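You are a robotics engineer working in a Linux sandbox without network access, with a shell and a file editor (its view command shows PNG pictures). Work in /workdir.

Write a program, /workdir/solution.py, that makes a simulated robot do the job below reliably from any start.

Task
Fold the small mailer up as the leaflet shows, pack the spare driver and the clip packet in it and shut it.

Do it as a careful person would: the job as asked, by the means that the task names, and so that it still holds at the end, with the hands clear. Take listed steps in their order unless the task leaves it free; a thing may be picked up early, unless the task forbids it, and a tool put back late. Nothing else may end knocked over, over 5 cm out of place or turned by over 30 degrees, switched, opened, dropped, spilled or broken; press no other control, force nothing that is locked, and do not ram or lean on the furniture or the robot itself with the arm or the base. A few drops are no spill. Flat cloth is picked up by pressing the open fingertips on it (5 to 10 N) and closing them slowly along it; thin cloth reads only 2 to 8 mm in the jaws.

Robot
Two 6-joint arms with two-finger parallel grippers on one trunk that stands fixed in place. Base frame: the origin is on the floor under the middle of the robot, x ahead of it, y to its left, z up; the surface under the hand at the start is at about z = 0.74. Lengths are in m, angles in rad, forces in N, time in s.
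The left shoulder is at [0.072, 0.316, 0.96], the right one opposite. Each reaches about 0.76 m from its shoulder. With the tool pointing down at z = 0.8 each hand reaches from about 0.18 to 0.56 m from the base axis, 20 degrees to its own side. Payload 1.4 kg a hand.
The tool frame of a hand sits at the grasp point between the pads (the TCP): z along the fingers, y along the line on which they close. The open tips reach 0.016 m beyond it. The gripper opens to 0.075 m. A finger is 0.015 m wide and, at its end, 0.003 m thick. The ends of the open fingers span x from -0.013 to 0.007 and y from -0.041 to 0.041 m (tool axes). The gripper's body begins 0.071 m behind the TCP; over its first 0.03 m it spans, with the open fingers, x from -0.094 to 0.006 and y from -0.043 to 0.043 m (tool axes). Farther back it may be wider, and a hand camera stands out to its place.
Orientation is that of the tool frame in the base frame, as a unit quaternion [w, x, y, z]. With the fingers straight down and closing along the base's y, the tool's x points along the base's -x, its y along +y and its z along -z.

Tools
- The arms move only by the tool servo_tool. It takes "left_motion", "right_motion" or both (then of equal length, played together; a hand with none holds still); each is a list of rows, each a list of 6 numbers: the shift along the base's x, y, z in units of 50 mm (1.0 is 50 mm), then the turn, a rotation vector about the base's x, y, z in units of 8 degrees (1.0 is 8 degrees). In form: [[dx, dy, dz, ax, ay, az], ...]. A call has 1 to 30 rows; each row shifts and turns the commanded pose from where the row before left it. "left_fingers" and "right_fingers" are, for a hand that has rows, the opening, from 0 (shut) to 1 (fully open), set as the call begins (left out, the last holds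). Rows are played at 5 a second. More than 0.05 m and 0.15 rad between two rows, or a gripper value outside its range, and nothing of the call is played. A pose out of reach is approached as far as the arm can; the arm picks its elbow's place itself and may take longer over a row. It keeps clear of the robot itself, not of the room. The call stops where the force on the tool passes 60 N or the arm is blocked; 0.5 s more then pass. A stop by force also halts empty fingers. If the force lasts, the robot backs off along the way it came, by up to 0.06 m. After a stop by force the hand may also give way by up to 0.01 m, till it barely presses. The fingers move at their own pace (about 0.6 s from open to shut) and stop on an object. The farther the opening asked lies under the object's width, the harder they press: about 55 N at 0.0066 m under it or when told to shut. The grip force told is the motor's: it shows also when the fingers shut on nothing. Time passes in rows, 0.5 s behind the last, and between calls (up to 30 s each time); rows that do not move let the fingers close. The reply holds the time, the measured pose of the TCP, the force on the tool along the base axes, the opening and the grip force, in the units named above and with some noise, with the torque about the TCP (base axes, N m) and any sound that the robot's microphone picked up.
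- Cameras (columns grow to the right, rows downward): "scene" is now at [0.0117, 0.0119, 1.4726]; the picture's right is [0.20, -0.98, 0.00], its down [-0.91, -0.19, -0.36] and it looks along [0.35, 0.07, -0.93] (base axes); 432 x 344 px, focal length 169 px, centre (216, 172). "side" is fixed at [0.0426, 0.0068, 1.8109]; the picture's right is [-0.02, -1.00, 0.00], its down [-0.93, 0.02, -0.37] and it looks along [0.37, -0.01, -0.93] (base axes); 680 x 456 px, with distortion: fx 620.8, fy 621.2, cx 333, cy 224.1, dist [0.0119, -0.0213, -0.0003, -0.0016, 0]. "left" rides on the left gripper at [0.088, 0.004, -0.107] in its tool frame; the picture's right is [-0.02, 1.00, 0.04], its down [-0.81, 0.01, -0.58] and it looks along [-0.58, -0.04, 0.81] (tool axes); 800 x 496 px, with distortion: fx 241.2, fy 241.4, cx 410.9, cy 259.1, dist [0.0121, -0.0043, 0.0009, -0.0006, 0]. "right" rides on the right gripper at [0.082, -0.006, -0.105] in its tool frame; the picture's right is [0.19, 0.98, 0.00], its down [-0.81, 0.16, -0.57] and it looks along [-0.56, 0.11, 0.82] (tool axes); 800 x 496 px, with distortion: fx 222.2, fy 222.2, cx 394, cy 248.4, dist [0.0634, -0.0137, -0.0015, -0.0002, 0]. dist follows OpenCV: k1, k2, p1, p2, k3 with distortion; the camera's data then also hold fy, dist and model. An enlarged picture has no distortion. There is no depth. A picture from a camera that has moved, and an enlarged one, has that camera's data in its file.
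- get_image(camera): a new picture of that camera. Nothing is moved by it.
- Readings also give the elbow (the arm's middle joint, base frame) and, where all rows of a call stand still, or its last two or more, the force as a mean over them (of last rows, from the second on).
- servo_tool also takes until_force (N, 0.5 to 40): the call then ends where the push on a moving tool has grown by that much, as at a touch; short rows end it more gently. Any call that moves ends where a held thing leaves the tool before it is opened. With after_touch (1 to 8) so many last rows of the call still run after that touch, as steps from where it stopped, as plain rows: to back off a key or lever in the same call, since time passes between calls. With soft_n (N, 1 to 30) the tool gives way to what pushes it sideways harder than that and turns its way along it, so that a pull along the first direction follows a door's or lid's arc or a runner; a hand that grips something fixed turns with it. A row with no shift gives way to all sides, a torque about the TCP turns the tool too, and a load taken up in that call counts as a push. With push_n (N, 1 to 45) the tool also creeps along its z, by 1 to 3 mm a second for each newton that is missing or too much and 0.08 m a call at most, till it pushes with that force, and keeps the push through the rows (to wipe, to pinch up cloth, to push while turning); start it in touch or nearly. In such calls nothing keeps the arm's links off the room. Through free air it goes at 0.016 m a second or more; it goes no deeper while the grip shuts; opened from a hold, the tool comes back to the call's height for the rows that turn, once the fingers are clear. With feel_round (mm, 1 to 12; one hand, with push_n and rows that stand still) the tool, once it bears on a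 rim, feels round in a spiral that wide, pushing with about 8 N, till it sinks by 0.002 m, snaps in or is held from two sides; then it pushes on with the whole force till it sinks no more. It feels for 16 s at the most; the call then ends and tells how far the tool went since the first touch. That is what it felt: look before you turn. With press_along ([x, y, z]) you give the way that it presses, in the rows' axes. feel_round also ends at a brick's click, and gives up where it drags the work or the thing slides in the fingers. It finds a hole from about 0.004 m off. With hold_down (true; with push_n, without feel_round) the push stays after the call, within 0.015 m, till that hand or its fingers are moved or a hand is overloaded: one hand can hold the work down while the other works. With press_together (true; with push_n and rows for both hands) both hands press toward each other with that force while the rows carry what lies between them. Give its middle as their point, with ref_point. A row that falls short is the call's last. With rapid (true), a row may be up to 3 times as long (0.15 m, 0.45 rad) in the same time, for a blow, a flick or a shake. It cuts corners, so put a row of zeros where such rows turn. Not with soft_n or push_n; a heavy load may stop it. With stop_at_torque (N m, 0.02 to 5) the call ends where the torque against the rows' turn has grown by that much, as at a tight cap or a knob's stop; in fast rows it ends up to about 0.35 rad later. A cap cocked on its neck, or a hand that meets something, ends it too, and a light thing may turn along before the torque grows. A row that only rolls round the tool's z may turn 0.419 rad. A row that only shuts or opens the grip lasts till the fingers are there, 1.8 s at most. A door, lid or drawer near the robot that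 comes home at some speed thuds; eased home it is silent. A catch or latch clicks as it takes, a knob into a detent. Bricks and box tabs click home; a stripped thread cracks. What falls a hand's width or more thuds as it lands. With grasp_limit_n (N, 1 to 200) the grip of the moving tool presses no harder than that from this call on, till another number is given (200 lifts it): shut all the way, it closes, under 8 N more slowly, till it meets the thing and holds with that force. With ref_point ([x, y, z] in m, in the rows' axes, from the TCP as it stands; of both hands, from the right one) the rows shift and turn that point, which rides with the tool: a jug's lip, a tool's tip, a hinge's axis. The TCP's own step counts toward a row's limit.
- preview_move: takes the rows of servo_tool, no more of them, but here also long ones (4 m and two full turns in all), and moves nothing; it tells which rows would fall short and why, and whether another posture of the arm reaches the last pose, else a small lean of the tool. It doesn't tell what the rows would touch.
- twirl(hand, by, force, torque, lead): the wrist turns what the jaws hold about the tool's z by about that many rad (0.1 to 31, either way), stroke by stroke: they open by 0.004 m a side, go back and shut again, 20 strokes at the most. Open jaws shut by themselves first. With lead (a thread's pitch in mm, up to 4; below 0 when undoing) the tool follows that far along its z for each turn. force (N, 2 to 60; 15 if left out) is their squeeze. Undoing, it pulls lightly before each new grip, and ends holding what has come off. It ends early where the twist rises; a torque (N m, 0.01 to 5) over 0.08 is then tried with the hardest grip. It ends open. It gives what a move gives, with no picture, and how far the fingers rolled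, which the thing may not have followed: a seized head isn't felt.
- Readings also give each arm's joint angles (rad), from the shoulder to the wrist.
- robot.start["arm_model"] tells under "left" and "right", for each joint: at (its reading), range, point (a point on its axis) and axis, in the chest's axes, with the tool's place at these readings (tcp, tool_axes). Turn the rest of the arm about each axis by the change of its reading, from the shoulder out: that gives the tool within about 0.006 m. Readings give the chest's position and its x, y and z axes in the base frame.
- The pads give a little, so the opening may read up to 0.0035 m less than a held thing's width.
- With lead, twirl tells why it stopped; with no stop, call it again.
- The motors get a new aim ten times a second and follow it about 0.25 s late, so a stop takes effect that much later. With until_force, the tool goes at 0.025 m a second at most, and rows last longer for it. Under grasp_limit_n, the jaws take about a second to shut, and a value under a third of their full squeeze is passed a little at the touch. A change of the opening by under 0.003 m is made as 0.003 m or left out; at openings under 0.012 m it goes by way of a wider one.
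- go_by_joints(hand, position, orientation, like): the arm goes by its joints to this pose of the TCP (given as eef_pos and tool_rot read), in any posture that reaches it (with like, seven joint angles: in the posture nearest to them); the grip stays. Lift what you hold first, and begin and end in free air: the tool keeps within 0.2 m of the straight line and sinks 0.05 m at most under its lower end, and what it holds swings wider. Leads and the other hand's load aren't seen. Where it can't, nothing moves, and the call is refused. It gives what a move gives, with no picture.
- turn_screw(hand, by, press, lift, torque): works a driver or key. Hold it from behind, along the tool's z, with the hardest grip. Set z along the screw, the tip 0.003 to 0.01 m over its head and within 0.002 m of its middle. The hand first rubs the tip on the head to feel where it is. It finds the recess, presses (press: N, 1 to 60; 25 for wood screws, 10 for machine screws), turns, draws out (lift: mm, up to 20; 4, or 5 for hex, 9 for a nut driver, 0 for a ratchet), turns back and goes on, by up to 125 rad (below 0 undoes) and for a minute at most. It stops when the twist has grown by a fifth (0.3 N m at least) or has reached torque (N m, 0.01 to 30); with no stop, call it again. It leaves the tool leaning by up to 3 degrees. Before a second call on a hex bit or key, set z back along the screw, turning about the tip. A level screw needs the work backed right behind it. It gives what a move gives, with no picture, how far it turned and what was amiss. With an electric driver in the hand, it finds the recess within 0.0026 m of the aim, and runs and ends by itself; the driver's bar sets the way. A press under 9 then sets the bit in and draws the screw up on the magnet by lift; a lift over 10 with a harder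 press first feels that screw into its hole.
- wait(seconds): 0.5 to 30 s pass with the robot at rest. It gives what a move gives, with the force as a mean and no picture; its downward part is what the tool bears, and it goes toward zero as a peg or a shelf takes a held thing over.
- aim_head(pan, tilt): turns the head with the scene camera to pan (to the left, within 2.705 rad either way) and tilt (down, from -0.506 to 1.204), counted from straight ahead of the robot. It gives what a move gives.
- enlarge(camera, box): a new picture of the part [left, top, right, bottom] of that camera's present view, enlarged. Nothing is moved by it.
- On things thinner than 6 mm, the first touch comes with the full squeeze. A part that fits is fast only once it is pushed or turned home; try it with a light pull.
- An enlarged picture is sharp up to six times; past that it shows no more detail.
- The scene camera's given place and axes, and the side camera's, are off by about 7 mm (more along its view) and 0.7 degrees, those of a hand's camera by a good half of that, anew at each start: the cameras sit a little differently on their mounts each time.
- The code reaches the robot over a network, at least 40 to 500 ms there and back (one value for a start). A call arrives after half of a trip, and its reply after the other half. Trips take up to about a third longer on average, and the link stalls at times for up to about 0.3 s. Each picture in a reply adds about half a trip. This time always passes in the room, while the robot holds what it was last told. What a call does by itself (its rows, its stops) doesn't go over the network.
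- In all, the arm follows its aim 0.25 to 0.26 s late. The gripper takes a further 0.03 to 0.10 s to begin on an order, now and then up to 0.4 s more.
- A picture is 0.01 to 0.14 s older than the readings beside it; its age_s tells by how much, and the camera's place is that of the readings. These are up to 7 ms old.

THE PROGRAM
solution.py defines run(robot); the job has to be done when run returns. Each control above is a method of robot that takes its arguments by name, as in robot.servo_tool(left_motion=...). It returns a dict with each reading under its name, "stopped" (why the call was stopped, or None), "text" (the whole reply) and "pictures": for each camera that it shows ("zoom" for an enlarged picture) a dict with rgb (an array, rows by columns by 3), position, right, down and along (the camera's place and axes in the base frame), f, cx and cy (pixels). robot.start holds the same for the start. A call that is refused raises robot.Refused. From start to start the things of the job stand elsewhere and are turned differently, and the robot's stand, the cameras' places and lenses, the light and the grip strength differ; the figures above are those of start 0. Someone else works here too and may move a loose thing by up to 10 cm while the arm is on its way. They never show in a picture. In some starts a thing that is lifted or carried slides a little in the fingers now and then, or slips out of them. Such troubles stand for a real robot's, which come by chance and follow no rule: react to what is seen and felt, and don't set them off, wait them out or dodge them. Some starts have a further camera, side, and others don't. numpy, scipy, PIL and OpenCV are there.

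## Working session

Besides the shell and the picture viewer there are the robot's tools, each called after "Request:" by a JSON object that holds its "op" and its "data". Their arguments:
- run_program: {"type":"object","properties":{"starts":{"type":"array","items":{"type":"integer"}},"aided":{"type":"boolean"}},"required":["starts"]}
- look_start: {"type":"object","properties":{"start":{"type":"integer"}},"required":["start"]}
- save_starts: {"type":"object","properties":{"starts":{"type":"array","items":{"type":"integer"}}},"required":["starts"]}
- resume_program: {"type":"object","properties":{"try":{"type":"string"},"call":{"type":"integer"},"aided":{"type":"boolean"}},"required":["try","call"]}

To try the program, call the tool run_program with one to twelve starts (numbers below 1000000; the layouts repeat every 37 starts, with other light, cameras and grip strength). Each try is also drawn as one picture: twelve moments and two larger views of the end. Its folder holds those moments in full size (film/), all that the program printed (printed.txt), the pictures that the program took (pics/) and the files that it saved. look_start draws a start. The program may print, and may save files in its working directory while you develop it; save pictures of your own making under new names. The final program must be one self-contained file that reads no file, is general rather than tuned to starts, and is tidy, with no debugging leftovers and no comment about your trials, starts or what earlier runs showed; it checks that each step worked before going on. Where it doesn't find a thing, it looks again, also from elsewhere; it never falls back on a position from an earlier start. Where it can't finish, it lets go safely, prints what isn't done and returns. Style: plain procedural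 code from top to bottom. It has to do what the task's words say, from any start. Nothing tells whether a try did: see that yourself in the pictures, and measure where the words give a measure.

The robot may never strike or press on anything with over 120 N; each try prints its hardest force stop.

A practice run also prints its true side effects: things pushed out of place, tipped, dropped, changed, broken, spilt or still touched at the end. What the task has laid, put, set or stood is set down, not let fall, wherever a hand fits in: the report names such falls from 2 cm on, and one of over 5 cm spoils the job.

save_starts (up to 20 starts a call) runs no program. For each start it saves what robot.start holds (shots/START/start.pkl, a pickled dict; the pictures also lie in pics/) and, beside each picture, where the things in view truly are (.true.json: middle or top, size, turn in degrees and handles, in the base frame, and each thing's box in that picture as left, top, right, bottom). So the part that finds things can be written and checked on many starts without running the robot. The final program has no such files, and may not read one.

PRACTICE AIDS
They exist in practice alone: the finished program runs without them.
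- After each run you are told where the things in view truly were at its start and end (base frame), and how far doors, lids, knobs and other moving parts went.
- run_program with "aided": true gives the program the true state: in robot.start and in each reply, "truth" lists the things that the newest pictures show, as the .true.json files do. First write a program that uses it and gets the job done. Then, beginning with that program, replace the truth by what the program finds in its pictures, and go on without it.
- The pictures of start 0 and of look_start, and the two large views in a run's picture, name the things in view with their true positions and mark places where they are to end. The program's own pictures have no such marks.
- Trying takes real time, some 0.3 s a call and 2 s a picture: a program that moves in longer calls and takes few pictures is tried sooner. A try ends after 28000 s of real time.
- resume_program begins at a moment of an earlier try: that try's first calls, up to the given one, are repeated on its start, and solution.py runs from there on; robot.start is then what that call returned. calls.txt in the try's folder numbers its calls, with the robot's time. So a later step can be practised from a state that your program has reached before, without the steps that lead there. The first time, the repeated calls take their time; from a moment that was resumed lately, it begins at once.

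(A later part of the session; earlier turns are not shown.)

```bash
cd /workdir && cat dev/lib0.py dev/kin.py dev/mail.py
```

```text
import numpy as np, cv2, pickle, time
from scipy.spatial.transform import Rotation as Rot
np.set_printoptions(precision=4,suppress=True,linewidth=200)
S={}
LOG=[]
def log(*a):
    with open('log.txt','a') as f: print(*a,file=f)
def pose(p,R):
    T=np.eye(4); T[:3,:3]=R; T[:3,3]=p; return T
def rot(v): return Rot.from_rotvec(np.array(v,float)).as_matrix()
def rvec(R): return Rot.from_matrix(R).as_rotvec()
def read(r,h):
    q=r[h+'_tool_rot']; return pose(r[h+'_eef_pos'],Rot.from_quat([q[1],q[2],q[3],q[0]]).as_matrix())
def init(robot):
    S['robot']=robot; S['r']=robot.start; S['n']=0
    S['cmd']={h:read(robot.start,h) for h in ('left','right')}
    LOG.append(('start',{},strip(robot.start),None))
def strip(r):
    d={k:v for k,v in r.items() if k!='pictures'}
    d['pictures']={c:{k:v for k,v in p.items() if k!='rgb'} for c,p in r.get('pictures',{}).items()}
    return d
def call(name,**k):
    r=getattr(S['robot'],name)(**k); S['n']+=1
    if 'left_eef_pos' in r: S['r']=r
    LOG.append((name,k,strip(r),{h:S['cmd'][h].copy() for h in S['cmd']}))
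    if r.get('stopped'): S['cmd']={h:read(r,h) for h in S['cmd']}
    S['last']=r
    for l in r['text'].split('\n'):
        if name not in('enlarge','preview_move') and not l.startswith(('left_','right_','chest','head','clock','taken','left joints allow','right joints allow')): log('TEXT',S['n'],l[:160])
    return r
def save(): pickle.dump(LOG,open('log.pkl','wb'))
def rows_to(A,B,n):
    d=np.r_[(B[:3,3]-A[:3,3])/0.05,rvec(B[:3,:3]@A[:3,:3].T)/np.radians(8)]/n
    return [d.tolist()]*n
def move(paths,step=0.03,astep=0.12,rest=0,**kw):
    paths={h:(p if isinstance(p,list) else [p]) for h,p in paths.items()}
    rows={h:[] for h in paths}
    for i in range(max(len(p) for p in paths.values())):
        tg={h:p[min(i,len(p)-1)] for h,p in paths.items()}
        n=max(max(np.linalg.norm(tg[h][:3,3]-S['cmd'][h][:3,3])/step,np.linalg.norm(rvec(tg[h][:3,:3]@S['cmd'][h][:3,:3].T))/astep) for h in tg)
        n=max(1,int(np.ceil(n-1e-6)))
        for h in tg:
            rows[h]+=rows_to(S['cmd'][h],tg[h],n); S['cmd'][h]=tg[h].copy()
    for h in rows: rows[h]+=[[0]*6]*rest
    N=len(rows[h])
    for a in range(0,N,30):
        r=call('servo_tool',**{h+'_motion':rows[h][a:a+30] for h in rows},**kw)
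        if r['stopped']: break
        if 'out of reach' in r['text']: raise SystemExit
    return r
DOWN=np.diag([-1.,1,-1])
def tool(az,lean,roll=0):
    # fingers point toward azimuth az, leaning from straight down; roll 0: camera under/behind
    return rot([0,0,np.radians(az)])@rot([0,-np.radians(lean),0])@DOWN@rot([0,0,np.radians(roll)])
def truth(r=None):
    r=r or S.get('last') or S['r']
    return {t['name'].replace('small mailer ','').replace('small ',''):t for t in r['truth']}
def angles(r=None):
    return {k:t['now'] for k,t in truth(r).items() if 'now' in t and abs(t['now'])>0.5}
def boxT():
    m=truth()['mailer']; return pose(m['centre'],rot([0,0,np.radians(m['yaw'])]))
def project(c,P):
    d=np.atleast_2d(P)-c['position']; x=d@np.array(c['right'])/(d@np.array(c['along'])); y=d@np.array(c['down'])/(d@np.array(c['along']))
    return np.c_[c['cx']+c['f']*x,c['cy']+c.get('fy',c['f'])*y]
def zoom(cam,P,size,c=None):
    c=c or S.get(cam) or S['robot'].start['pictures'][cam]
    u,v=project(c,np.array(P))[0]; H,W=c['rgb'].shape[:2]
    w=size*c['f']/np.linalg.norm(np.array(P)-c['position'])/2; hh=w*H/W
    u=np.clip(u,w,W-w); v=np.clip(v,hh,H-hh)
    return call('enlarge',camera=cam,box=[int(u-w),int(v-hh),int(u+w),int(v+hh)])
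SIDE={'left':1,'right':-1}
LIMITS=np.array([[-2.58,2.58],[-1.53,2.05],[0.33,3.05],[-1.53,1.53],[-1.53,1.53],[-2.05,2.05]])
def rot(v):
    return cv2.Rodrigues(np.array(v,float))[0]
def rx(a): c,s=np.cos(a),np.sin(a); return np.array([[1,0,0],[0,c,-s],[0,s,c]])
def ry(a): c,s=np.cos(a),np.sin(a); return np.array([[c,0,s],[0,1,0],[-s,0,c]])
def rz(a): c,s=np.cos(a),np.sin(a); return np.array([[c,-s,0],[s,c,0],[0,0,1]])
def chain(h,q):
    p0=np.array([.06,.3*SIDE[h],.96]); R=rz(q[0]); n=R[:,1]
    p1=p0+.02*R[:,0]; p2=p1+.264*(R@ry(q[1]))[:,2]; p3=p2+.2523*(R@ry(q[1]+q[2]-.2402))[:,2]
    R=R@ry(q[1]+q[2]+q[3]); a4=R[:,0]; p4=p3+.074*R[:,2]
    R=R@rx(q[4])@rz(q[5])
    return pose(p4+R@[.044,0,.1662],R),np.array([p0,p1,p2,p3,p4,p4]),np.array([[0,0,1],n,n,n,a4,R[:,2]])
def joints(h,T):
    w=T[:3,3]-T[:3,:3]@[.044,0,.1662]-[.06,.3*SIDE[h],.96]
    q0=np.arctan2(w[1],w[0]); R=rz(-q0)@T[:3,:3]
    pitch=np.arctan2(R[0,2],R[2,2])%(2*np.pi); q4=-np.arcsin(np.clip(R[1,2],-1,1)); q5=np.arctan2(R[1,0],R[1,1])
    r=np.hypot(w[0],w[1])-.02-.074*np.sin(pitch); z=w[2]-.074*np.cos(pitch)
    e=np.arccos(np.clip((r*r+z*z-.264**2-.2523**2)/(2*.264*.2523),-1,1))
    q1=np.arctan2(r,z)-np.arctan2(.2523*np.sin(e),.264+.2523*np.cos(e))
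    return np.array([q0,q1,e+.2402,pitch-q1-e-.2402,q4,q5])
def margin(h,T):
    q=joints(h,T); return min((q-LIMITS[:,0]).min(),(LIMITS[:,1]-q).min())
def weight_torques(h,q):
    T,P,A=chain(h,q); g=P[4]+.04*A[5]
    C=np.array([(P[1]+P[2])/2,(P[2]+P[3])/2,(P[3]+P[4])/2,g,.7*g+.3*T[:3,3]]); W=9.8*np.array([1.3,1,.45,.4,.6])
    out=np.zeros(6)
    for j in range(1,6):
        m=W[j-1:]@(C[j-1:]-P[j]); out[j]=m[0]*A[j][1]-m[1]*A[j][0]
    return out
CAL_SD=np.r_[[.012]*3,[.035]*3,[.005]*3,[.007]*3,.001,.001,.003,.003,[.004]*3,[.006]*3]
CAL0=np.r_[np.zeros(12),.001,.0018,.0055,.0055,np.zeros(6)]
def true_of(h,T,y=None,pre=None):
    y=S['cal'][h] if y is None else y
    if pre is None:
        q=joints(h,T); pre=q,weight_torques(h,q),inv(chain(h,q)[0])@T
    q,g,rest=pre
    o=np.array([.06,.3*SIDE[h],.92]); R=rot(y[9:12])
    return pose(y[6:9]+o-R@o,R)@chain(h,q+y[:6]+np.r_[0,y[12:16],0]*g)[0]@rest
def cmd_of(h,T):
    C=T
    for _ in range(3): C=C@inv(true_of(h,C))@T
    return C
FLEX=np.array([.001,.001,.0018,.0055,.0055,.0055])
def where(h):
    T=read(S['r'],h); y=S['cal'][h].copy(); y[:6]-=FLEX*KP*(joints(h,S['cmd'][h])-joints(h,T))
    return true_of(h,T,y)
def hand(p,az,lean,roll=0,at=(0,0,0)):
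    R=tool(az,lean,roll); return pose((np.array(p,float)-R@(np.array(at,float)+[0,0,17.5]))/1000,R)
def tip(h,at=(0,0,0)): return ap(inv(S['B'])@where(h),(np.array(at)+[0,0,17.5])/1000)*1000
KP=np.array([80,80,80,10,10,10.])
def aim(h,w):
    T,F,at=(w+((0,0,0),))[:3] if isinstance(w,tuple) else (w,None,None)
    C=cmd_of(h,S['B']@T)
    if F is not None:
        q=joints(h,C); _,P,A=chain(h,q)
        C=chain(h,q+np.cross(A,ap(C,np.add(at,[0,0,16])/1000)-P)@(S['B'][:3,:3]@F)*(1/KP+FLEX))[0]
    return C
def resume(robot,st):
    init(robot); S['B']=np.array(st['B']); S['cal']={h:np.array(st['cal'][h]) for h in SIDE}; S['cmd']={h:np.array(st['cmd'][h]) for h in SIDE}
    S['side']=call('get_image',camera='side')['pictures']['side']
    S['scene']=call('get_image',camera='scene')['pictures']['scene']
def sind(a): return np.sin(np.radians(a))
def cosd(a): return np.cos(np.radians(a))
def go(paths,**kw):
    P={h:[aim(h,T) for T in (p if isinstance(p,list) else [p])] for h,p in paths.items()}
    G=S.setdefault('gap',{h:S['r'][h+'_finger_gap'] for h in SIDE})
    for h in P:
        if h+'_fingers' in kw: G[h]=kw[h+'_fingers']*.075
        m=[margin(h,T) for T in P[h]]
        if min(m)<.02: log('REACH',S['n']+1,h,np.argmin(m),round(min(m),2),joints(h,P[h][np.argmin(m)]).round(2))
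        m=[body_gap(h,T,G[h]) for T in P[h]]
        if min(m)<.022: log('BODY',S['n']+1,h,np.argmin(m),round(min(m)*1000))
    Q={h:[aim(h,T[0] if isinstance(T,tuple) else T) for T in (p if isinstance(p,list) else [p])] for h,p in paths.items()}
    N=S.setdefault('nom',dict(S['cmd'])) if 'DRY' in globals() else {h:read(S['r'],h) for h in SIDE}
    m=[arm_gap(*[Q[h][min(i,len(Q[h])-1)] if h in Q else N[h] for h in SIDE],G['left'],G['right']) for i in range(max(map(len,Q.values())))]
    m2=[arm_gap(*[T if k==h else N[k] for k in SIDE],G['left'],G['right']) for h in P for T in P[h]]
    if min(m+m2)<.015: log('ARMS',S['n']+1,np.argmin(m),round(min(m)*1000),'cmd',np.argmin(m2),round(min(m2)*1000))
    for h in Q:
        if 'DRY' in globals():
            hit={}
            for i,(U,V) in enumerate(zip([N[h]]+Q[h],Q[h])):
                for t in (.25,.5,.75,1):
                    W=true_of(h,pose(U[:3,3]*(1-t)+t*V[:3,3],rot(t*rvec(V[:3,:3]@U[:3,:3].T))@U[:3,:3]))
                    for (d,k),n,lim in zip(clearance(h,W,G[h]*1000,S.get('A',{})),'fb',(0,8)):
                        if d<lim and d<hit.get(n+':'+k,(99,))[0]: hit[n+':'+k]=round(d),i
            if hit: log('HIT',S['n']+1,h,hit)
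        N[h]=Q[h][-1]; z=[]
        for T in Q[h]:
            C,r=balls(h,true_of(h,T),G[h]); z.append((C[:,2]-r)[8:].min()-S['B'][2,3])
        if min(z)<0: log('TABLE',S['n']+1,h,np.argmin(z),round(min(z)*1000))
    return move(P,**kw)
def at(p,cam,lx=0,ly=0,off=(0,0,0)):
    R=rot(np.radians([-ly,lx,0]))@rz(np.radians(cam))@np.diag([1.,-1,-1])
    return pose((np.array(p,float)-R@np.add(off,[0,0,17.5]))/1000,R)
OTHER={'left':'right','right':'left'}
def mirror(w):
    if isinstance(w,list): return [mirror(v) for v in w]
    if isinstance(w,tuple): return (mirror(w[0]),np.multiply(w[1],[-1,1,1]))+tuple(np.multiply(v,[1,-1,1]) for v in w[2:])
    return np.diag([-1.,1,1,1])@w@np.diag([1.,-1,1,1])
def who(h): return OTHER[h] if S.get('flip') else h
def act(h,path=None,other=None,jaws=None,ojaws=None,**kw):
    h=who(h)
    P={k:mirror(p) if S.get('flip') else p for k,p in ((h,path),(OTHER[h],other)) if p is not None}
    if jaws is not None: kw[h+'_fingers']=jaws/75
    if ojaws is not None: kw[OTHER[h]+'_fingers']=ojaws/75
    return go(P,**kw)
L,R='left','right'
TIPF=np.array([[.0055,-.001,.015],[.0055,.001,.015]])
def find_tips(c,M,gap):
    lum=cv2.GaussianBlur(c['rgb'].astype(np.float32).mean(2),(0,0),.7); out=[]
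    for s in (-1,1):
        p=pix(c,ap(M,[[.005,s*(gap/2+.001),.015],[.0,s*(gap/2+.002),.0]])); d=p[0]-p[1]; d/=np.linalg.norm(d); e=np.array([d[1],-d[0]])
        k=c['f']/250
        a=np.arange(-30,22,.25)*k; b=np.arange(-24,24,.25)*k
        im=samp(lum,p[0]+a[:,None,None]*d+b[None,:,None]*e)
        lo=np.percentile(im[:60],8); hi=np.median(im[130:])
        if hi-lo<20 or im[170:].std()>12: return None
        n,lab=cv2.connectedComponents((im<(lo+hi)/2).astype(np.uint8))
        if not lab[0].any(): return None
        m=lab==np.bincount(lab[0][lab[0]>0]).argmax()
        i,j=np.nonzero(m); t=i>=i.max()-4
        out.append(p[0]+a[i.max()]*d+b[j[t]].mean()*e)
    return np.array(out)
def observe_flat(h):
    c=call('get_image',camera=h)['pictures'][h]; T=read(S['r'],h); X=inv(T)@camT(c)
    M,(P,e,n),res=fit_flat(c,inv(where(h)@X@tw(S['cal'][h][16:]))@S['B'])
    f=lambda x: np.sum((pix(c,ap(tw(x)@M,P))-e)*n,1)
    Jm=np.array([(f(d*1e-5)-f(np.zeros(6)))/1e-5 for d in np.eye(6)]).T
    cov=inv(Jm.T@Jm)*1.0+np.diag([.0002]*3+[.0008]*3)**2
    q=joints(h,T); g=S['r'][h+'_finger_gap']
    o=dict(h=h,T=T,X=X,M=M,W=np.linalg.cholesky(inv(cov)).T,pre=(q,weight_torques(h,q),inv(chain(h,q)[0])@T),tips=find_tips(c,inv(X),g),gap=g,c={k:c[k] for k in ('f','fy','cx','cy','dist')})
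    log('flat',h,len(P),res,None if o['tips'] is None else o['tips'].ravel())
    return o
def calibrate(obs):
    B0=S['B']
    tp={h:np.median([o['tips'] for o in obs if o['h']==h and o['tips'] is not None],0) for h in SIDE}
    def res(x):
        B=B0@tw([*x[:3],0,0,x[3]]); out=[x[:4]/[.02,.02,.01,.05]]
        for h,y in zip(SIDE,(x[4:26],x[26:])):
            out.append(y/CAL_SD); y=y+CAL0; K=tw(y[16:])
            for o in obs:
                if o['h']==h:
                    D=inv(true_of(h,o['T'],y,o['pre'])@o['X']@K)@B@inv(o['M'])
                    out.append(o['W']@np.r_[D[:3,3],D[2,1],D[0,2],D[1,0]]); k=o
            out.append((pix(k['c'],ap(inv(k['X']@K),TIPF+np.outer([-1,1],[0,k['gap']/2,0])))-tp[h]).ravel()/.4)
        return np.concatenate(out)
    r=least_squares(res,np.zeros(48),x_scale=.01,max_nfev=6)
    S['B']=B0@tw([*r.x[:3],0,0,r.x[3]]); S['cal']={'left':r.x[4:26]+CAL0,'right':r.x[26:]+CAL0}
    log('cal cost',r.cost,len(r.fun),r.x[:4])
def state():
    return 'STATE='+repr({'B':S['B'].tolist(),'cal':{h:S['cal'][h].tolist() for h in SIDE},'cmd':{h:S['cmd'][h].tolist() for h in SIDE}})
def show(*hs):
    for h in hs:
        T=read(S['r'],h); C=S['cmd'][h]; m=truth(S['r'])['mailer'] if 'truth' in S['r'] else {'centre':0,'yaw':0,'tilt':0}
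        log(S['n'],h[0],'tip',tip(h,S.get('at',{}).get(h,(0,0,0))).round(1),'F',(np.array(S['r'].get(h+'_mean force',S['r'][h+'_force']))@S['B'][:3,:3]).round(1),m['centre'],m['yaw'],m['tilt'],angles(S['r']) if 'truth' in S['r'] else '')
def snap(p=(0,0,30),size=.4,cam='side'): return zoom(cam,ap(S['B'],np.array(p)/1000),size)
def push(h):
    T=read(S['r'],h); q=joints(h,T); _,P,A=chain(h,q); w=1/np.array([.5,.5,.5,.06,.06,.06])
    return np.linalg.lstsq(np.cross(A,ap(T,[0,0,.016])-P)*w[:,None],KP*(joints(h,S['cmd'][h])-q)*w,rcond=None)[0]@S['B'][:3,:3]
def balls(h,T,gap=.075,rail=.038):
    q=joints(h,T); _,P,A=chain(h,q); g=gap/2
    L=[(0,s*(g+.001),.010,.006) for s in (-1,1)]+[(-.006,s*(g+.003),-.008,.011) for s in (-1,1)]+[(x,s*(g+.007),-.03,.012) for s in (-1,1) for x in (-.005,-.028)]+[(x,s*(g+.01),-.055,.016) for s in (-1,1) for x in (-.01,-.035,-.06)]
    L+=[(x,y,-.085,.024) for x in (-.015,-.044,-.073) for y in (-rail,0,rail)]+[(-.044,0,z,.032) for z in (-.11,-.135,-.166)]+[(.02,0,-.11,.016),(.05,0,-.115,.016),(.085,0,-.115,.018)]
    L=np.array(L)
    return np.r_[ap(T,L[:,:3]),[P[4]-.035*A[4],P[4]-.068*A[4],P[3],(P[3]+P[4])/2]+[P[3]+(P[2]-P[3])*t for t in (.2,.4,.6,.8,1)]],np.r_[L[:,3],.035,.036,.04,.035,[.035]*4,.045]
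def body_gap(h,T,gap=.075):
    C,r=balls(h,T,gap)
    return (np.hypot(np.maximum(C[:,0]-.15,0),np.maximum(C[:,2]-.85,0))-r).min()
def arm_gap(Tl,Tr,gl=.075,gr=.075):
    (A,a),(B,b)=balls('left',Tl,gl),balls('right',Tr,gr)
    return (np.linalg.norm(A[:,None]-B,axis=2)-a[:,None]-b).min()
# panel: parent, hinge point (flat, mm), direction away from the hinge
PANELS={'front':('floor',(0,-51.5),(0,-1)),'back':('floor',(0,51.5),(0,1)),'lid':('back',(0,109.4),(0,1)),'tuck':('lid',(0,209),(0,1))}
for n,s in (('L',-1),('R',1)):
    PANELS.update({'fear'+n:('front',(84.8*s,-81),(s,0)),'bear'+n:('back',(84.8*s,81),(s,0)),'outer'+n:('floor',(88.3*s,0),(s,0)),'top'+n:('outer'+n,(146.4*s,0),(s,0)),'inner'+n:('top'+n,(153*s,0),(s,0)),'wing'+n:('lid',(77*s,157.5),(s,0))})
TN={'front wall':'front','back wall':'back','lid':'lid','tuck flap':'tuck'}
for n,w in (('L','left'),('R','right')):
    TN.update({w+' front ear':'fear'+n,w+' back ear':'bear'+n,w+' outer wall':'outer'+n,w+' wall top':'top'+n,w+' inner wall':'inner'+n,w+' lid wing':'wing'+n})
def panel(name,A):
    if name=='floor': return np.eye(4)
    parent,p,d=PANELS[name]; R=rot(np.radians(A.get(name,0))*np.array([d[1],-d[0],0])); p=np.array([*p,0])
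    return panel(parent,A)@pose(p-R@p,R)
def tang():
    S.setdefault('A',{}).update({TN[k]:t['now'] for k,t in truth().items() if 'now' in t}); return S['A']
def truebox():
    t=truth(); A=tang(); B=boxT(); P=[(0,0)]; Q=[t['mailer']['centre'][:2]]
    for k,v in t.items():
        if 'pivot' in v and all(p=='floor' or any(TN.get(j)==p for j in t) for p in [PANELS[TN[k]][0]]) and TN[k][:4] not in('wing','tuck'):
            P.append(ap(panel(TN[k],A),[*PANELS[TN[k]][1],0])[:2]/1000); Q.append(v['pivot'][:2])
    P=np.array(P)@[1,1j]; Q=np.array(Q)@[1,1j]
    z=np.sum((Q-Q.mean())*np.conj(P-P.mean()))+.003*(B[0,0]+1j*B[1,0]); z/=abs(z); c=Q.mean()-z*P.mean()
    return pose([c.real,c.imag,S.setdefault('tz',B[2,3])],rz(np.angle(z)))
def retruth():
    B=S['G']@truebox(); D=inv(S['B'])@B; S['B']=B
    if np.abs(D[:2,3]).max()>.001 or abs(D[1,0])>.01: log('moved',(D[:2,3]*1000).round(1),round(np.degrees(D[1,0]),1))
def state():
    return 'STATE='+repr({'A':S.get('A',{}),'tz':float(S['tz']),'gap':S['gap'],'G':S['G'].tolist(),'B':S['B'].tolist(),'cal':{h:S['cal'][h].tolist() for h in SIDE},'cmd':{h:S['cmd'][h].tolist() for h in SIDE},'n':S['n']})
def resume(robot,st):
    init(robot); S.update(st); S['G']=np.array(st['G']); S['B']=np.array(st['B']); S['cal']={h:np.array(st['cal'][h]) for h in SIDE}; S['cmd']={h:np.array(st['cmd'][h]) for h in SIDE}
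    S['scene']=call('get_image',camera='scene')['pictures']['scene']
def mark(name): log('MARK',name,S['n'],state())
def show(*hs):
    hs=[who(h) for h in hs]; old=dict(S.get('shown',{})); A=tang(); S['shown']=dict(A); D=inv(S['B'])@S['G']@truebox()
    log(S['n'],*[f"{h[0]} {tip(h,S.get('at',{}).get(h,(0,0,0))).round(1)} F{(np.array(S['r'].get(h+'_mean force',S['r'][h+'_force']))@S['B'][:3,:3]).round(1)} g{S['r'][h+'_finger_gap']*1000:.1f}" for h in hs],
        'box',(D[:2,3]*1000).round(),round(np.degrees(D[1,0]),1),truth()['mailer']['tilt'] or '',' '.join(f'{k}={v}' for k,v in A.items() if abs(v-old.get(k,0))>.6))
def snap(p=(0,0,30),size=.4,cam='scene'): return zoom(cam,ap(S['B'],np.array(p)/1000),size)
def on(name,A,x,y,z=0): return ap(panel(name,A),[x,y,z])
def normal(name,A): return panel(name,A)[:3,2]
def dry(**A):
    if 'DRY' in globals(): S['A'].update(A)
```

```bash
cd /workdir && cat dev/steps.py dev/f13.py dev/mk.sh dev/st.sh dev/last.sh dev/l.sh
```

```text
def up(T,z): return pose([0,0,z/1000],np.eye(3))@T
def press(h,T,F):
    act(h,[up(T,30),up(T,6)]); act(h,[T,(T,[0,0,-3])],step=.006); act(h,[(T,[0,0,-f]) for f in (F/3,F*2/3,F)],step=.015); S['held']=T,F; retruth()
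def unpress(h,z=40):
    T,F=S['held']
    act(h,[(T,[0,0,-f]) for f in (F*2/3,F/3,3)],step=.02)
    act(h,[(T,[0,0,3]),up(T,z)],step=.012); retruth()
def pry(h,p,d,cam,g,top,N=12,D=34,side=0):
    d=np.array(d); s=np.sign(d@[sind(cam),-cosd(cam)]); e=np.array([cosd(cam),sind(cam)])*side
    def f(l,z,w=0,F=0,n=0): return (at([*p,z],cam,*(d*l+e),(0,-s*(g+w)/2,0)),[*(-d*n),-F],(0,-s*g*(.5 if l<2 else .2),0))
    S['at']={who(h):(0,-s*g/2*(-1 if S.get('flip') else 1),0)}
    act(h,[f(3,70),f(3,10)],jaws=min(75,g+11),grasp_limit_n=200)
    act(h,[f(3,1),f(3,1,0,5)],step=.006)
    act(h,[f(3,1,0,5)],jaws=g,rest=1)
    act(h,[f(3,1,0,D/2),f(3,1,0,D)],step=.015)
    act(h,[f(3,1,0,D,N/3)],jaws=0,grasp_limit_n=N,rest=3)
    for a in np.linspace(0,top,5)[1:]:
        act(h,[f(3-b,1,0,D,N/3) for b in (a-top/8,a)],step=.01)
    show(h)
    call('wait',seconds=2)
    act(h,[f(3-a,1,0,D/2)],jaws=min(75,g+12),grasp_limit_n=200)
    act(h,[f(3-a,1,12),f(8-a,25,12),f(0,80)],step=.02); show(h); retruth(); S['at']={}
def turn(goal):
    T=at([-68,-53,36],180,-25,0); B=S['B']
    act(R,at([-100,-330,150],180,0,-10))
    act(L,up(T,50),jaws=40); act(L,T); act(L,T,jaws=0,grasp_limit_n=15,rest=4); show(L)
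    a=rvec(goal[:3,:3]@B[:3,:3].T)
    act(L,[inv(B)@pose(B[:3,3]*(1-t)+t*goal[:3,3],rot(a*t)@B[:3,:3])@T for t in np.linspace(0,1,17)[1:]],rest=1)
    STATE['B']=S['B']=goal; show(L)
    act(L,T,jaws=40,grasp_limit_n=200,rest=1); act(L,up(T,60)); show(L); retruth()
def aside(h): act(h,at([-190*SIDE[h],-30,120],270,-20*SIDE[h],-20))
def nm(n): return n+('R' if S.get('flip') else 'L')
def ears():
    act(R,at([30,0,100],0,25,-9),at([-170,-90,110],270,-40,-15),jaws=0,ojaws=0)
    press(R,at([25,0,2],0,25,-9),18)
    for n,s,w in (('fear',-1,'front'),('bear',1,'back')):
        def f(a,k=1,r=34):
            A={w:np.interp(a,[-20,20,90,135],[72,84,84,80]),n+'L':a}
            return at(on(n+'L',A,-84.8-r,s*(51.5+11),-5),270,np.interp(a,[0,60],[-45,-55]),-15 if s<0 else np.interp(a,[0,60],[5,-30])),normal(n+'L',A)*1.5*k
        act(L,[up(f(-25,0,75)[0],25),up(f(-25,0)[0],6)])
        for a in (45,90,135):
            dry(**{nm(n):a}); act(L,[f(a-30),f(a-15),f(a)],step=.012); show(L); need(nm(n),a-22)
        call('wait',seconds=5)
        act(L,[f(a,0) for a in (110,85,60)]+[at([-160,0,35],270,-50,-15)],step=.02); dry(**{nm(n):72}); show(L)
def nudge():
    act(L,[at([x,y,45],270,-45,-15) for x,y in ((-150,-80),(-75,-95),(-75,-75))]); act(L,at([-75,-56,45],270,-45,-15),step=.008); show(L)
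    act(L,[at([x,y,45],270,-45,-15) for x,y in ((-75,-85),(-170,-60))])
    f=lambda a,x=-114:at(on('wingL',{'back':a},x,168,-7),270,-55,-15)
    act(L,[f(52,-160),f(52)]); act(L,[f(70),f(92)],step=.015); show(L); act(L,[f(72),f(72,-170)]); show(L)
def lift():
    def f(x,z,l,F=0): return at([x,-22,z],270,-l,0,(0,2,0)),np.array([.5,0,.8])*F
    act(L,[f(-240,50,40),f(-230,4,54)],jaws=0); act(L,[f(-204,1,54)],step=.012); show(L)
    act(L,[f(x,z,l,1) for x,z,l in ((-198,15,56),(-187,35,60),(-172,55,62),(-152,75,62),(-125,90,62),(-95,97,55))],step=.01); show(L); need(nm('outer'),50)
    call('wait',seconds=4); dry(**{nm('outer'):35,nm('inner'):20})
    act(L,[f(x,z,l) for x,z,l in ((-125,90,55),(-200,55,65))]); show(L)
def crease():
    def f(o,e,out=0):
        p=on('outerL',{'outerL':o},-146.4,-8,0)+out*np.array([-cosd(e),0,sind(e)])
        return pose(p/1000,ry(np.radians(e-90)))@at([0,0,0],270,0,-23)
    o,e=35,55
    act(L,[f(o,e-20,90),f(o,e,80)],jaws=36); act(L,f(o,e),step=.015)
    act(L,f(o,e),jaws=0,rest=2); show(L)
    act(L,[f(o,e) for o,e in ((33,70),(30,85),(24,100),(18,115),(15,125))],step=.008); show(L)
    call('wait',seconds=6); show(L)
    act(L,[f(24,110),f(32,98)],step=.008)
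    act(L,f(32,98),jaws=30,rest=1); act(L,f(32,95,80)); show(L); dry(**{nm('outer'):32,nm('inner'):15,nm('top'):53}); retruth()
def clamp():
    T=at([85,0,2],270,0,-27)
    act(R,[up(T,80),up(T,24)],jaws=50); show(R)
    act(R,up(T,24),jaws=0,grasp_limit_n=4,rest=6); show(R)
    act(R,[(up(T,12),[0,0,-5]),(T,[0,0,-8])],step=.006); show(R)
    act(R,(T,[0,0,-20]),step=.01); show(R); S['held']=T,20
def roll():
    def f(x,z,l,g=44,F=(0,0,0)):
        T=at([0,0,0],270,0,-25,(0,g/2,0)); return pose([x/1000,-.004,z/1000],ry(-np.radians(l)))@T,np.array(F),(0,-g/2,0)
    sg=-1 if S.get('flip') else 1; S['at']={who(L):(0,22*sg,0)}
    act(L,[f(-190,110,30),f(-170,35,68),f(-135,30,68),f(-112,42,60,F=(1,0,0))],jaws=44,step=.012); show(L); dry(**{nm('outer'):90,nm('inner'):90,nm('top'):90})
    for w in (f(-89,44,50,F=(2,0,0)),f(-89,44,30,F=(2,0,0)),f(-89,40,22,F=(1.5,0,-2)),f(-89,30,16,F=(1.5,0,-2)),f(-89,20,12,F=(1.5,0,-2))):
        act(L,w,step=.008); show(L)
    for g,l in ((32,9),(20,5)):
        S['at']={who(L):(0,sg*g/2,0)}; act(L,f(-89,16,l,g,F=(2,0,-1)),jaws=g,rest=1); show(L)
    act(L,f(-90,16,0,10),jaws=0,grasp_limit_n=25,rest=4); show(L); S['at']={}
    act(L,f(-90,16,0,10),jaws=35,grasp_limit_n=200,rest=2); show(L)
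    act(L,f(-90,90,0,10)); show(L)
def need(k,v):
    if 'DRY' not in globals() and tang()[k]<v: log('FAILED',k,tang()[k]); snap((0,0,40),.5); raise SystemExit
def run(robot):
    resume(robot,STATE)
    S['flip']=False; ears(); unpress(R,80); aside(R); aside(L)
    S['flip']=True; ears(); nudge(); snap((0,0,40),.5); mark('ears')
    lift(); unpress(R,80); aside(R); crease(); aside(L); mark('crease')
    clamp(); snap((0,0,40),.5); mark('clamp')
    roll(); aside(L); snap((0,0,40),.5); mark('roll')
cd /workdir; cat dev/{lib0,vis0,kin,mail,clear,steps,st}.py dev/$1.py > solution.py; python3 dev/dry.py
cd /workdir; d=$(ls -d runs/$1* | tail -1); grep "^MARK $2" $d/log.txt | tail -1 | tee >(cut -c1-30 >&2) | sed 's/^.*STATE=/STATE=/; s/np.float64//g' > dev/st.py; echo $d
cd /workdir; d=$(ls -d runs/* | tail -1); bash dev/l.sh; rm -f v/a.png; python3 dev/mont.py v/a.png ${2:-2} ${3:-500} $(ls -v $d/pics/*.png | tail -${1:-4})
cd /workdir; d=$(ls -d runs/* | tail -1); sed 's/STATE=.*//; s/box \[ *-\?0\. *-\?0\.\] -\?0\.[0-4] *//; s/  */ /g' $d/log.txt | cut -c1-200
```

View /workdir/v/a.png

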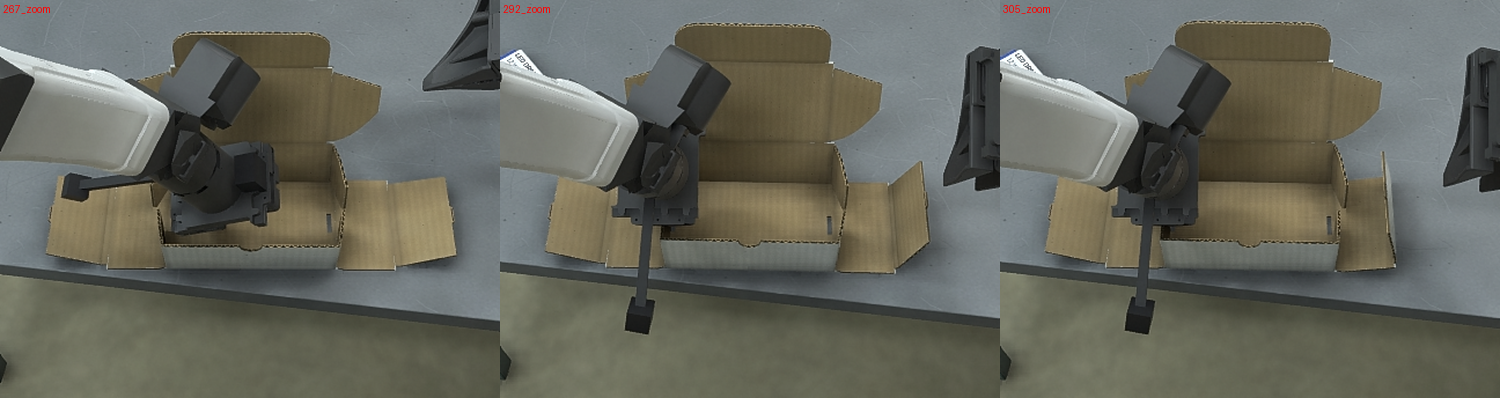

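```bash
cd /workdir && bash dev/l.sh | tail -40; cat dev/clear.py dev/plan.py dev/dry.py
```

```text
189 l [-69.3 29. 21.8] F[-2.7 -2.5 1. ] g0.0 bearL=119.2 back=70.0
191 l [-161.5 -1.9 34.3] F[ 1.5 -2.4 0.1] g0.0 bearL=69.4
201 r [110.8 -28.6 20.1] F[ 0.4 -1. 0.3] g0.0 front=82.8 fearR=52.0
202 r [ 87.7 -17.7 22.6] F[ 1.4 -0.1 0.7] g0.0 fearR=85.9
203 r [ 62.4 -27.1 21.2] F[ 0.8 -1. 0.6] g0.0 front=79.1 fearR=138.4
205 r [158.3 -0.7 38.5] F[-0.4 -0.2 -0.2] g0.0 fearR=80.5
207 r [108.4 37.1 19.4] F[ 0.8 3.3 -1.6] g0.0 back=81.1 bearR=48.1
208 r [87. 24. 22.1] F[ 1.3 -0.3 1.9] g0.0 back=78.7 bearR=88.3
209 r [62.3 31.7 24.6] F[ 0.6 -1.8 1.4] g0.0 back=67.3 bearR=130.5
211 r [158.8 0.3 36.3] F[-1.8 -0.6 -0.7] g0.0 bearR=75.8
213 r [ 72.9 -57.2 53.6] F[ 2.6 -4.2 4.4] g0.0 front=92.7
216 r [114.1 62.4 117.2] F[ 0.1 4. -1.1] g0.0 front=85.9 back=84.6 wingR=14.1
217 r [168.2 96.7 113.5] F[ 0.5 -2.7 -0.7] g0.0 back=77.4 wingR=1.1
MARK ears 218 
220 r [204. -21.7 4.7] F[0.7 1. 0. ] g0.0 
221 r [ 91.8 -17.5 107.1] F[ 1.8 0. -0.3] g0.0 front=83.5 back=74.5 fearR=85.0 outerR=67.2 bearR=81.3 topR=9.7 innerR=35.6
223 r [199.8 -17.5 62.4] F[-2.8 -2.8 2.4] g0.0 fearR=80.5 outerR=35.7 topR=1.3 innerR=20.4
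229 r [134.7 -4.3 39.6] F[ 0.4 -0.4 1.1] g2.3 box [-2. -1.] 0.2 tuck=16.7 outerR=37.9 bearR=75.7 topR=2.1 innerR=15.7
230 r [140. -2.5 25.4] F[ 2.3 -2.1 1.4] g2.3 box [-2. -1.] 0.2 outerR=18.5 topR=90.5
231 r [140. -2.2 25.5] F[ 0.7 -1.1 1.7] g2.3 box [-2. -1.] 0.2 
234 r [129.7 -5.1 112.6] F[-0.8 -0.3 -1.7] g30.2 box [-3. -1.] 0.0 outerR=29.1 topR=52.1 innerR=15.2
moved [-3.3 -1.4] 0.0
MARK crease 235 
236 l [-88.6 -3.2 29.3] F[ 1. -0.2 1.2] g50.2 
237 l [-88.4 -4.2 27.2] F[-0.1 -0.5 0.1] g2.7 box [-2. -1.] -1.1 fearL=89.0
238 l [-85.7 3.3 20.6] F[-1.1 -2.6 14. ] g2.7 box [-1. -1.] -1.0 outerL=1.6 front=92.8
239 l [-85.3 1.6 5.8] F[-0.1 0.4 20. ] g2.7 box [-1. -2.] -1.0 outerL=0.2
MARK clamp 240 
241 r [115.2 0.4 43. ] F[ 0.9 1.5 -0.5] g44.3 box [-1. -2.] -1.1 fearR=78.9 outerR=4.9 topR=100.2 innerR=32.0
242 r [93.3 -0.7 46.5] F[ 6.6 -3.6 2.7] g44.5 box [-2. -2.] -1.1 outerR=5.7 bearR=79.2 topR=108.1 innerR=33.7
243 r [92.6 -0.5 46.1] F[ 3.5 -0.6 0.6] g44.5 box [-2. -2.] -1.0 fearR=80.0
244 r [91.4 -0.2 46.5] F[ 4.7 -3.3 3.5] g44.3 box [-2. -2.] -1.0 
245 r [90.9 -0.1 46.4] F[ 4.8 -5. 7.8] g44.3 box [-2. -2.] -1.0 
246 r [90.3 0.6 46.6] F[ 5.1 -6.2 15.8] g44.5 box [-2. -2.] -1.0 fearR=81.7
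247 r [89.8 0.4 46.4] F[ 5.6 -7. 14.5] g32.8 box [-2. -2.] -1.0 fearR=82.8
248 r [82. 0.3 29. ] F[ 2.4 -2.6 4.1] g19.7 box [-2. -2.] -1.0 fearR=94.5 outerR=8.5 bearR=91.8 topR=123.2 innerR=36.7
249 r [90.4 1.8 29. ] F[ 0.2 -0.6 3.2] g2.1 box [-2. -2.] -1.0 outerR=7.6 innerR=37.4
250 r [76.7 2.2 29.8] F[ 0.2 -0.8 2.3] g35.3 box [-2. -2.] -1.0 fearR=88.8 outerR=-0.0 bearR=85.4 innerR=35.3
251 r [84.1 -1.7 91.8] F[-1. 0.9 -1.1] g35.3 box [-2. -2.] -1.0 fearR=85.4 outerR=13.5 bearR=75.8 topR=71.0 innerR=20.5
MARK roll 253 
def _polys():
    sym=lambda L:L+[(-x,y) for x,y in L[::-1]]
    P={'floor':sym([(88,-51),(88,51)]),'front':sym([(84.8,-109.4),(84.8,-51.5)]),'back':sym([(84.8,51.5),(84.8,109.4)]),'lid':sym([(77,109.4),(77,209)]),'tuck':sym([(72.4,209),(72.4,242),(66,254),(53,260.7)])}
    for n,s in (('L',-1),('R',1)):
        e=[(84.8,54.8),(132,54.8),(132,91),(106.8,105.8),(85,107.2)]
        for k,L in {'bear':e,'fear':[(x,-y) for x,y in e],'outer':[(88.3,-52.9),(146.4,-52.9),(146.4,52.9),(88.3,52.9)],'top':[(146.4,-48.7),(153,-48.5),(153,48.5),(146.4,48.7)],'inner':[(153,-48.5),(208.7,-45.6),(208.7,45.6),(153,48.5)],'wing':[(77,112.3),(92.6,116.7),(110,131.5),(125.9,154.4),(125.9,184.7),(77,202.6)]}.items(): P[k+n]=[(s*x,y) for x,y in L]
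    return {k:np.array(v,float) for k,v in P.items()}
POLY=_polys()
def pdist(Q,O):
    d=np.roll(O,-1,0)-O; v=Q[:,None,:2]-O; t=np.clip((v*d).sum(2)/(d*d).sum(1),0,1)
    cr=d[:,0]*v[...,1]-d[:,1]*v[...,0]; inside=(cr>=0).all(1)|(cr<=0).all(1)
    return np.hypot(np.linalg.norm(v-t[...,None]*d,axis=2).min(1)*~inside,Q[:,2])-1.5
FP=np.array([(x,y,17.5-t) for t in np.arange(10,72,3.) for x in (6,-t*.46,-6-.93*t) for y in (0,np.interp(t,[0,28,70],[2.5,7,24]))])
def clearance(h,W,g,A):
    Bi=inv(S["B"]); C,r=balls(h,W,g/1000,.026); C=ap(Bi,C[14:])*1000; r=r[14:]*1000
    F=ap(Bi@W,np.r_[(FP+[0,g/2,0]),(FP+[0,g/2,0])*[1,-1,1]]/1000)*1000
    f=[(F[:,2].min()+1.5,'table')]; b=[((C[:,2]-r).min()+1.5,'table')]; X=np.r_[F,C]
    for k,O in POLY.items():
        T=panel(k,A)
        if T[2,2]>.999 and abs(T[2,3])<1: continue
        d=pdist((X-T[:3,3])@T[:3,:3],O); f.append((d[:len(F)].min(),k)); b.append(((d[len(F):]-r).min(),k))
    return min(f),min(b)
import itertools,sys
for f in ('lib0','vis0','kin','mail'): exec(open(f'/workdir/dev/{f}.py').read())
exec(open('/workdir/dev/clear.py').read())
S['cal']={h:np.zeros(22) for h in SIDE}
def place(x,y,yaw): S['B']=pose([x,y,.742],rz(np.radians(yaw)))
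def check(h,w,A,g,other=None,og=0):
    T=w[0] if isinstance(w,tuple) else w; W=S['B']@T
    m=margin(h,W)
    if m<0: return {'J':m*100}
    C=aim(h,w) if isinstance(w,tuple) else W
    o={'J':min(m,margin(h,C))*100,'plate':body_gap(h,C,g/1000)*1000-12}
    c=clearance(h,W,g,A); o.update({'f:'+c[0][1]:c[0][0]*4+8,'b:'+c[1][1]:c[1][0]})
    if other is not None:
        O=S['B']@(other[0] if isinstance(other,tuple) else other)
        o['arm']=min(arm_gap(*((X,O,g/1000,og/1000) if h=='left' else (O,X,og/1000,g/1000))) for X in (W,C))*1000-3
    return o
def score(h,frames,g,other=None,og=0,floor=-1e9):
    out={}
    for fr in frames:
        for k,v in check(h,fr[0],fr[1],fr[2] if len(fr)>2 else g,other,og).items(): out[k]=min(v,out.get(k,1e9))
        if min(out.values())<floor: break
    return out
def fmt(o): return ' '.join(f'{k}={v:.0f}' for k,v in sorted(o.items(),key=lambda t:t[1])[:4])
def search(h,fn,grids,g=0,other=None,og=0,top=3,name=''):
    R=[]; G=list(itertools.product(*grids)); np.random.default_rng(0).shuffle(G)
    for p in G:
        o=score(h,fn(*p),g,other,og,R[top-1][0] if len(R)>=top else -1e9); R.append((min(o.values()),p,o)); R.sort(key=lambda r:-r[0]); R=R[:top]
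    for s,p,o in R: print(name,h[0],[int(v) for v in p],fmt(o))
    return R[0][1]
import sys,os,pickle,glob,numpy as np
os.chdir('/tmp')
g={}; exec(open('/workdir/solution.py').read(),g)
st=pickle.load(open('/workdir/shots/16/start.pkl','rb'))
from scipy.spatial.transform import Rotation as Rot
class Fake:
    Refused=Exception
    def __init__(s): s.start=dict(st); s.start.update(s.tr()); s.gap={'left':0,'right':0}
    def tr(s):
        B=np.linalg.inv(g['STATE']['G'])@g['STATE']['B'] if 'G' in g['STATE'] else g['pose']([.42,0,.745],g['rz'](-np.pi/2))
        return {'truth':[{'name':'small mailer','centre':B[:3,3].tolist(),'yaw':np.degrees(np.arctan2(B[1,0],B[0,0])),'tilt':0}]}
    def __getattr__(s,n):
        def f(**k):
            r=dict(st); r.update(s.tr()); r['text']='clock'; r['stopped']=None; r['pictures']=dict(st['pictures'],zoom=st['pictures']['scene'])
            for h in ('left','right'):
                if h+'_fingers' in k: s.gap[h]=k[h+'_fingers']*.075
                T=g['S']['cmd'][h]; r[h+'_eef_pos']=T[:3,3]; r[h+'_tool_rot']=np.roll(Rot.from_matrix(T[:3,:3]).as_quat(),1); r[h+'_mean force']=[0,0,0]; r[h+'_finger_gap']=s.gap[h]
            return r
        return f
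g['log']=lambda *a: print(*a) if str(a[0]) in('REACH','BODY','ARMS','TABLE','HIT') else None
g['DRY']=True
g['run'](Fake()); print('calls',g['S']['n'])
```

```bash
cd /workdir
cat dev/vis0.py dev/util.py; ls runs/049_start14 runs/049_start14/pics | tail -20; cat runs/049_start14/pics/292_zoom.json
```

```text
import numpy as np, cv2
from scipy.optimize import least_squares
from scipy.ndimage import map_coordinates
HALF=[(0,-98.3),(5.5,-99.8),(9.6,-103.9),(11.1,-109.4),(84.8,-109.4),(85,-107.2),(106.8,-105.8),(132.1,-91.2),(132.1,-58.8),(128,-54.8),(84.8,-54.8),(84.8,-51.5),(88.2,-51.5),(94,-52.9),(146.3,-52.9),(146.3,-48.7),(208.7,-45.6),(208.7,-10.2),(211.9,-7.8),(211.9,7.8),(208.7,10.2),(208.7,45.6),(146.3,48.7),(146.3,52.9),(94,52.9),(88.2,51.5),(84.8,51.5),(84.8,54.8),(128,54.8),(132.1,58.8),(132.1,91.2),(106.8,105.8),(85,107.2),(84.8,109.4),(77,109.4),(77,112.3),(85.5,113.6),(92.6,116.7),(101.4,122.8),(110,131.5),(120,144.6),(125.9,154.4),(125.9,184.7),(77,202.6),(77,209),(72.4,209),(72.4,238.5),(71,246.5),(66.2,254),(58.7,259.1),(50.7,260.7)]
OUT=np.array(HALF+[(-x,y) for x,y in HALF[:0:-1]])/1000
def outline_samples(step=0.004):
    P=[];N=[]
    loops=[OUT]+[np.array([(c-2.35,-10.9),(c-2.35,10.9),(c+2.35,10.9),(c+2.35,-10.9)])/1000 for c in (-81.6,81.6)]
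    for O in loops:
        for a,b in zip(O,np.roll(O,-1,0)):
            l=np.linalg.norm(b-a)
            if l<0.005 or abs(a[0]+b[0])>0.42: continue
            n=max(1,int(l/step)); t=(np.arange(n)+.5)/n
            P+=list(a+np.outer(t,b-a)); N+=[((b-a)[1]/l,-(b-a)[0]/l)]*n
    P=np.array(P);N=np.array(N)
    return np.c_[P,np.full(len(P),.0015)],np.c_[N,np.zeros(len(P))]
OP,ON=outline_samples()
def camT(c):
    R=np.c_[c['right'],c['down'],c['along']]; u,_,vt=np.linalg.svd(R)
    return pose(c['position'],u@vt)
def pix(c,Q):
    z=np.maximum(Q[:,2],1e-3); x=Q[:,0]/z; y=Q[:,1]/z
    if c.get('dist') is not None:
        k1,k2,p1,p2,k3=c['dist']; r=np.minimum(x*x+y*y,4.5); g=1+r*(k1+r*(k2+r*k3))
        x,y=x*g+2*p1*x*y+p2*(r+2*x*x),y*g+p1*(r+2*y*y)+2*p2*x*y
    return np.c_[c['cx']-.5+c['f']*x,c['cy']-.5+c.get('fy',c['f'])*y]
def ap(T,P): return np.asarray(P)@T[:3,:3].T+T[:3,3]
def tw(x): return pose(x[:3],rot(x[3:6]))
inv=np.linalg.inv
def samp(im,uv): return map_coordinates(im,[uv[...,1],uv[...,0]],order=1,mode='nearest')
def flat_edges(c,M,reach):
    if 'feat' not in c:
        a=c['rgb'].astype(np.float32); c['feat']=cv2.GaussianBlur(a[...,0]-a[...,2],(0,0),0.8); c['lum']=cv2.GaussianBlur(a.mean(2),(0,0),1)
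        lvl=np.median(c['lum'][c['feat']>np.percentile(c['feat'],97)*.7])
        dark=cv2.morphologyEx((c['lum']<.6*lvl).astype(np.uint8),cv2.MORPH_OPEN,np.ones((7,7),np.uint8))
        c['occ']=cv2.dilate(dark,np.ones((9,9),np.uint8)).astype(np.float32)
    Q=ap(M,OP); uv=pix(c,Q); t=pix(c,ap(M,OP+1e-4*np.cross([0,0,1],ON)))-uv
    n=np.c_[t[:,1],-t[:,0]]; n/=np.linalg.norm(n,axis=1)[:,None]+1e-12
    o=np.sum(n*(pix(c,ap(M,OP+1e-3*ON))-uv),1); n*=np.sign(o)[:,None]
    H,W=c['feat'].shape
    narrow=(np.abs(OP[:,0])<.131)&(np.abs(OP[:,1])<.056)
    ok=(Q[:,2]>.02)&(uv[:,0]>4)&(uv[:,0]<W-5)&(uv[:,1]>4)&(uv[:,1]<H-5)&(np.hypot(Q[:,0],Q[:,1])<1.9*Q[:,2])&(~narrow|((np.abs(o)>1.5)&(reach<6)))
    s=np.arange(-reach,reach+.01,.5); G=uv[:,None]+s[None,:,None]*n[:,None]
    g=samp(c['feat'],G-n[:,None])-samp(c['feat'],G+n[:,None])
    k=np.clip(g.argmax(1),1,len(s)-2); i=np.arange(len(k))
    a,b,d=g[i,k-1],g[i,k],g[i,k+1]
    off=s[k]+.5*np.clip(.5*(a-d)/np.minimum(a-2*b+d,-1e-6),-1,1)
    e=uv+off[:,None]*n
    ok&=(b>12)&(samp(c['occ'],e)<.1)
    return OP[ok],e[ok],n[ok]
def fit_flat(c,M,reaches=(30,20,12,6,3,2.5)):
    for reach in reaches:
        P,e,n=flat_edges(c,M,reach)
        f=lambda x: np.sum((pix(c,ap(tw(x)@M,P))-e)*n,1)
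        r=least_squares(lambda x:np.r_[f(x),x[:3]/.01*(reach/3),x[3:]/.1],np.zeros(6),loss='cauchy',f_scale=max(.4,reach/6),x_scale=.01)
        M=tw(r.x)@M
    res=np.sum((pix(c,ap(M,P))-e)*n,1)
    return M,(P,e,n),np.median(np.abs(res))
def fk(m,q):
    T=np.eye(4)
    for a,p,d in zip(m['axis'],m['point'],np.array(q)-m['at']):
        a=np.array(a,float)
        if not a.any(): continue
        R=rot(a/np.linalg.norm(a)*d); T=T@pose(p-R@np.array(p),R)
    u,_,vt=np.linalg.svd(np.array(m['tool_axes']).T)
    return pose([0,0,.96],np.eye(3))@T@pose(m['tcp'],u@vt)
import json,glob,pickle,numpy as np,cv2,os
from PIL import Image
def loadpic(f):
    c=json.load(open(f[:-4]+'.json')); c['rgb']=np.array(Image.open(f).convert('RGB'))
    for k in ('position','right','down','along'): c[k]=np.array(c[k])
    c['file']=f
    return c
def rundir(n): return glob.glob('/workdir/runs/%03d_*'%int(n))[0]
def loadrun(n):
    d=rundir(n); L=pickle.load(open(d+'/log.pkl','rb'))
    fs=[f for f in sorted(glob.glob(d+'/pics/*.png'),key=lambda f:int(os.path.basename(f).split('_')[0])) if not os.path.basename(f).startswith('000')]
    need=[(e,c) for e in L[1:] for c in e[2]['pictures']]
    fs=fs[len(fs)-len(need):]
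    for (e,c),f in zip(need,fs):
        assert f.endswith(c+'.png'),(f,c)
        e[2]['pictures'][c]['rgb']=np.array(Image.open(f).convert('RGB')); e[2]['pictures'][c]['file']=f
    return L
runs/049_start14:
calls.txt
film
film.png
log.txt
pics
printed.txt
solution.py

runs/049_start14/pics:
220_scene.json
220_scene.png
267_zoom.json
267_zoom.png
292_zoom.json
292_zoom.png
305_zoom.json
305_zoom.png
{"position": [0.0277, -0.0002, 1.4859], "right": [-0.0024, -1.0, -0.0001], "down": [-0.8415, 0.002, -0.5403], "along": [0.5403, -0.0013, -0.8415], "f": 693.3, "cx": 221.7, "cy": 133.8, "age_s": 0.035}
```

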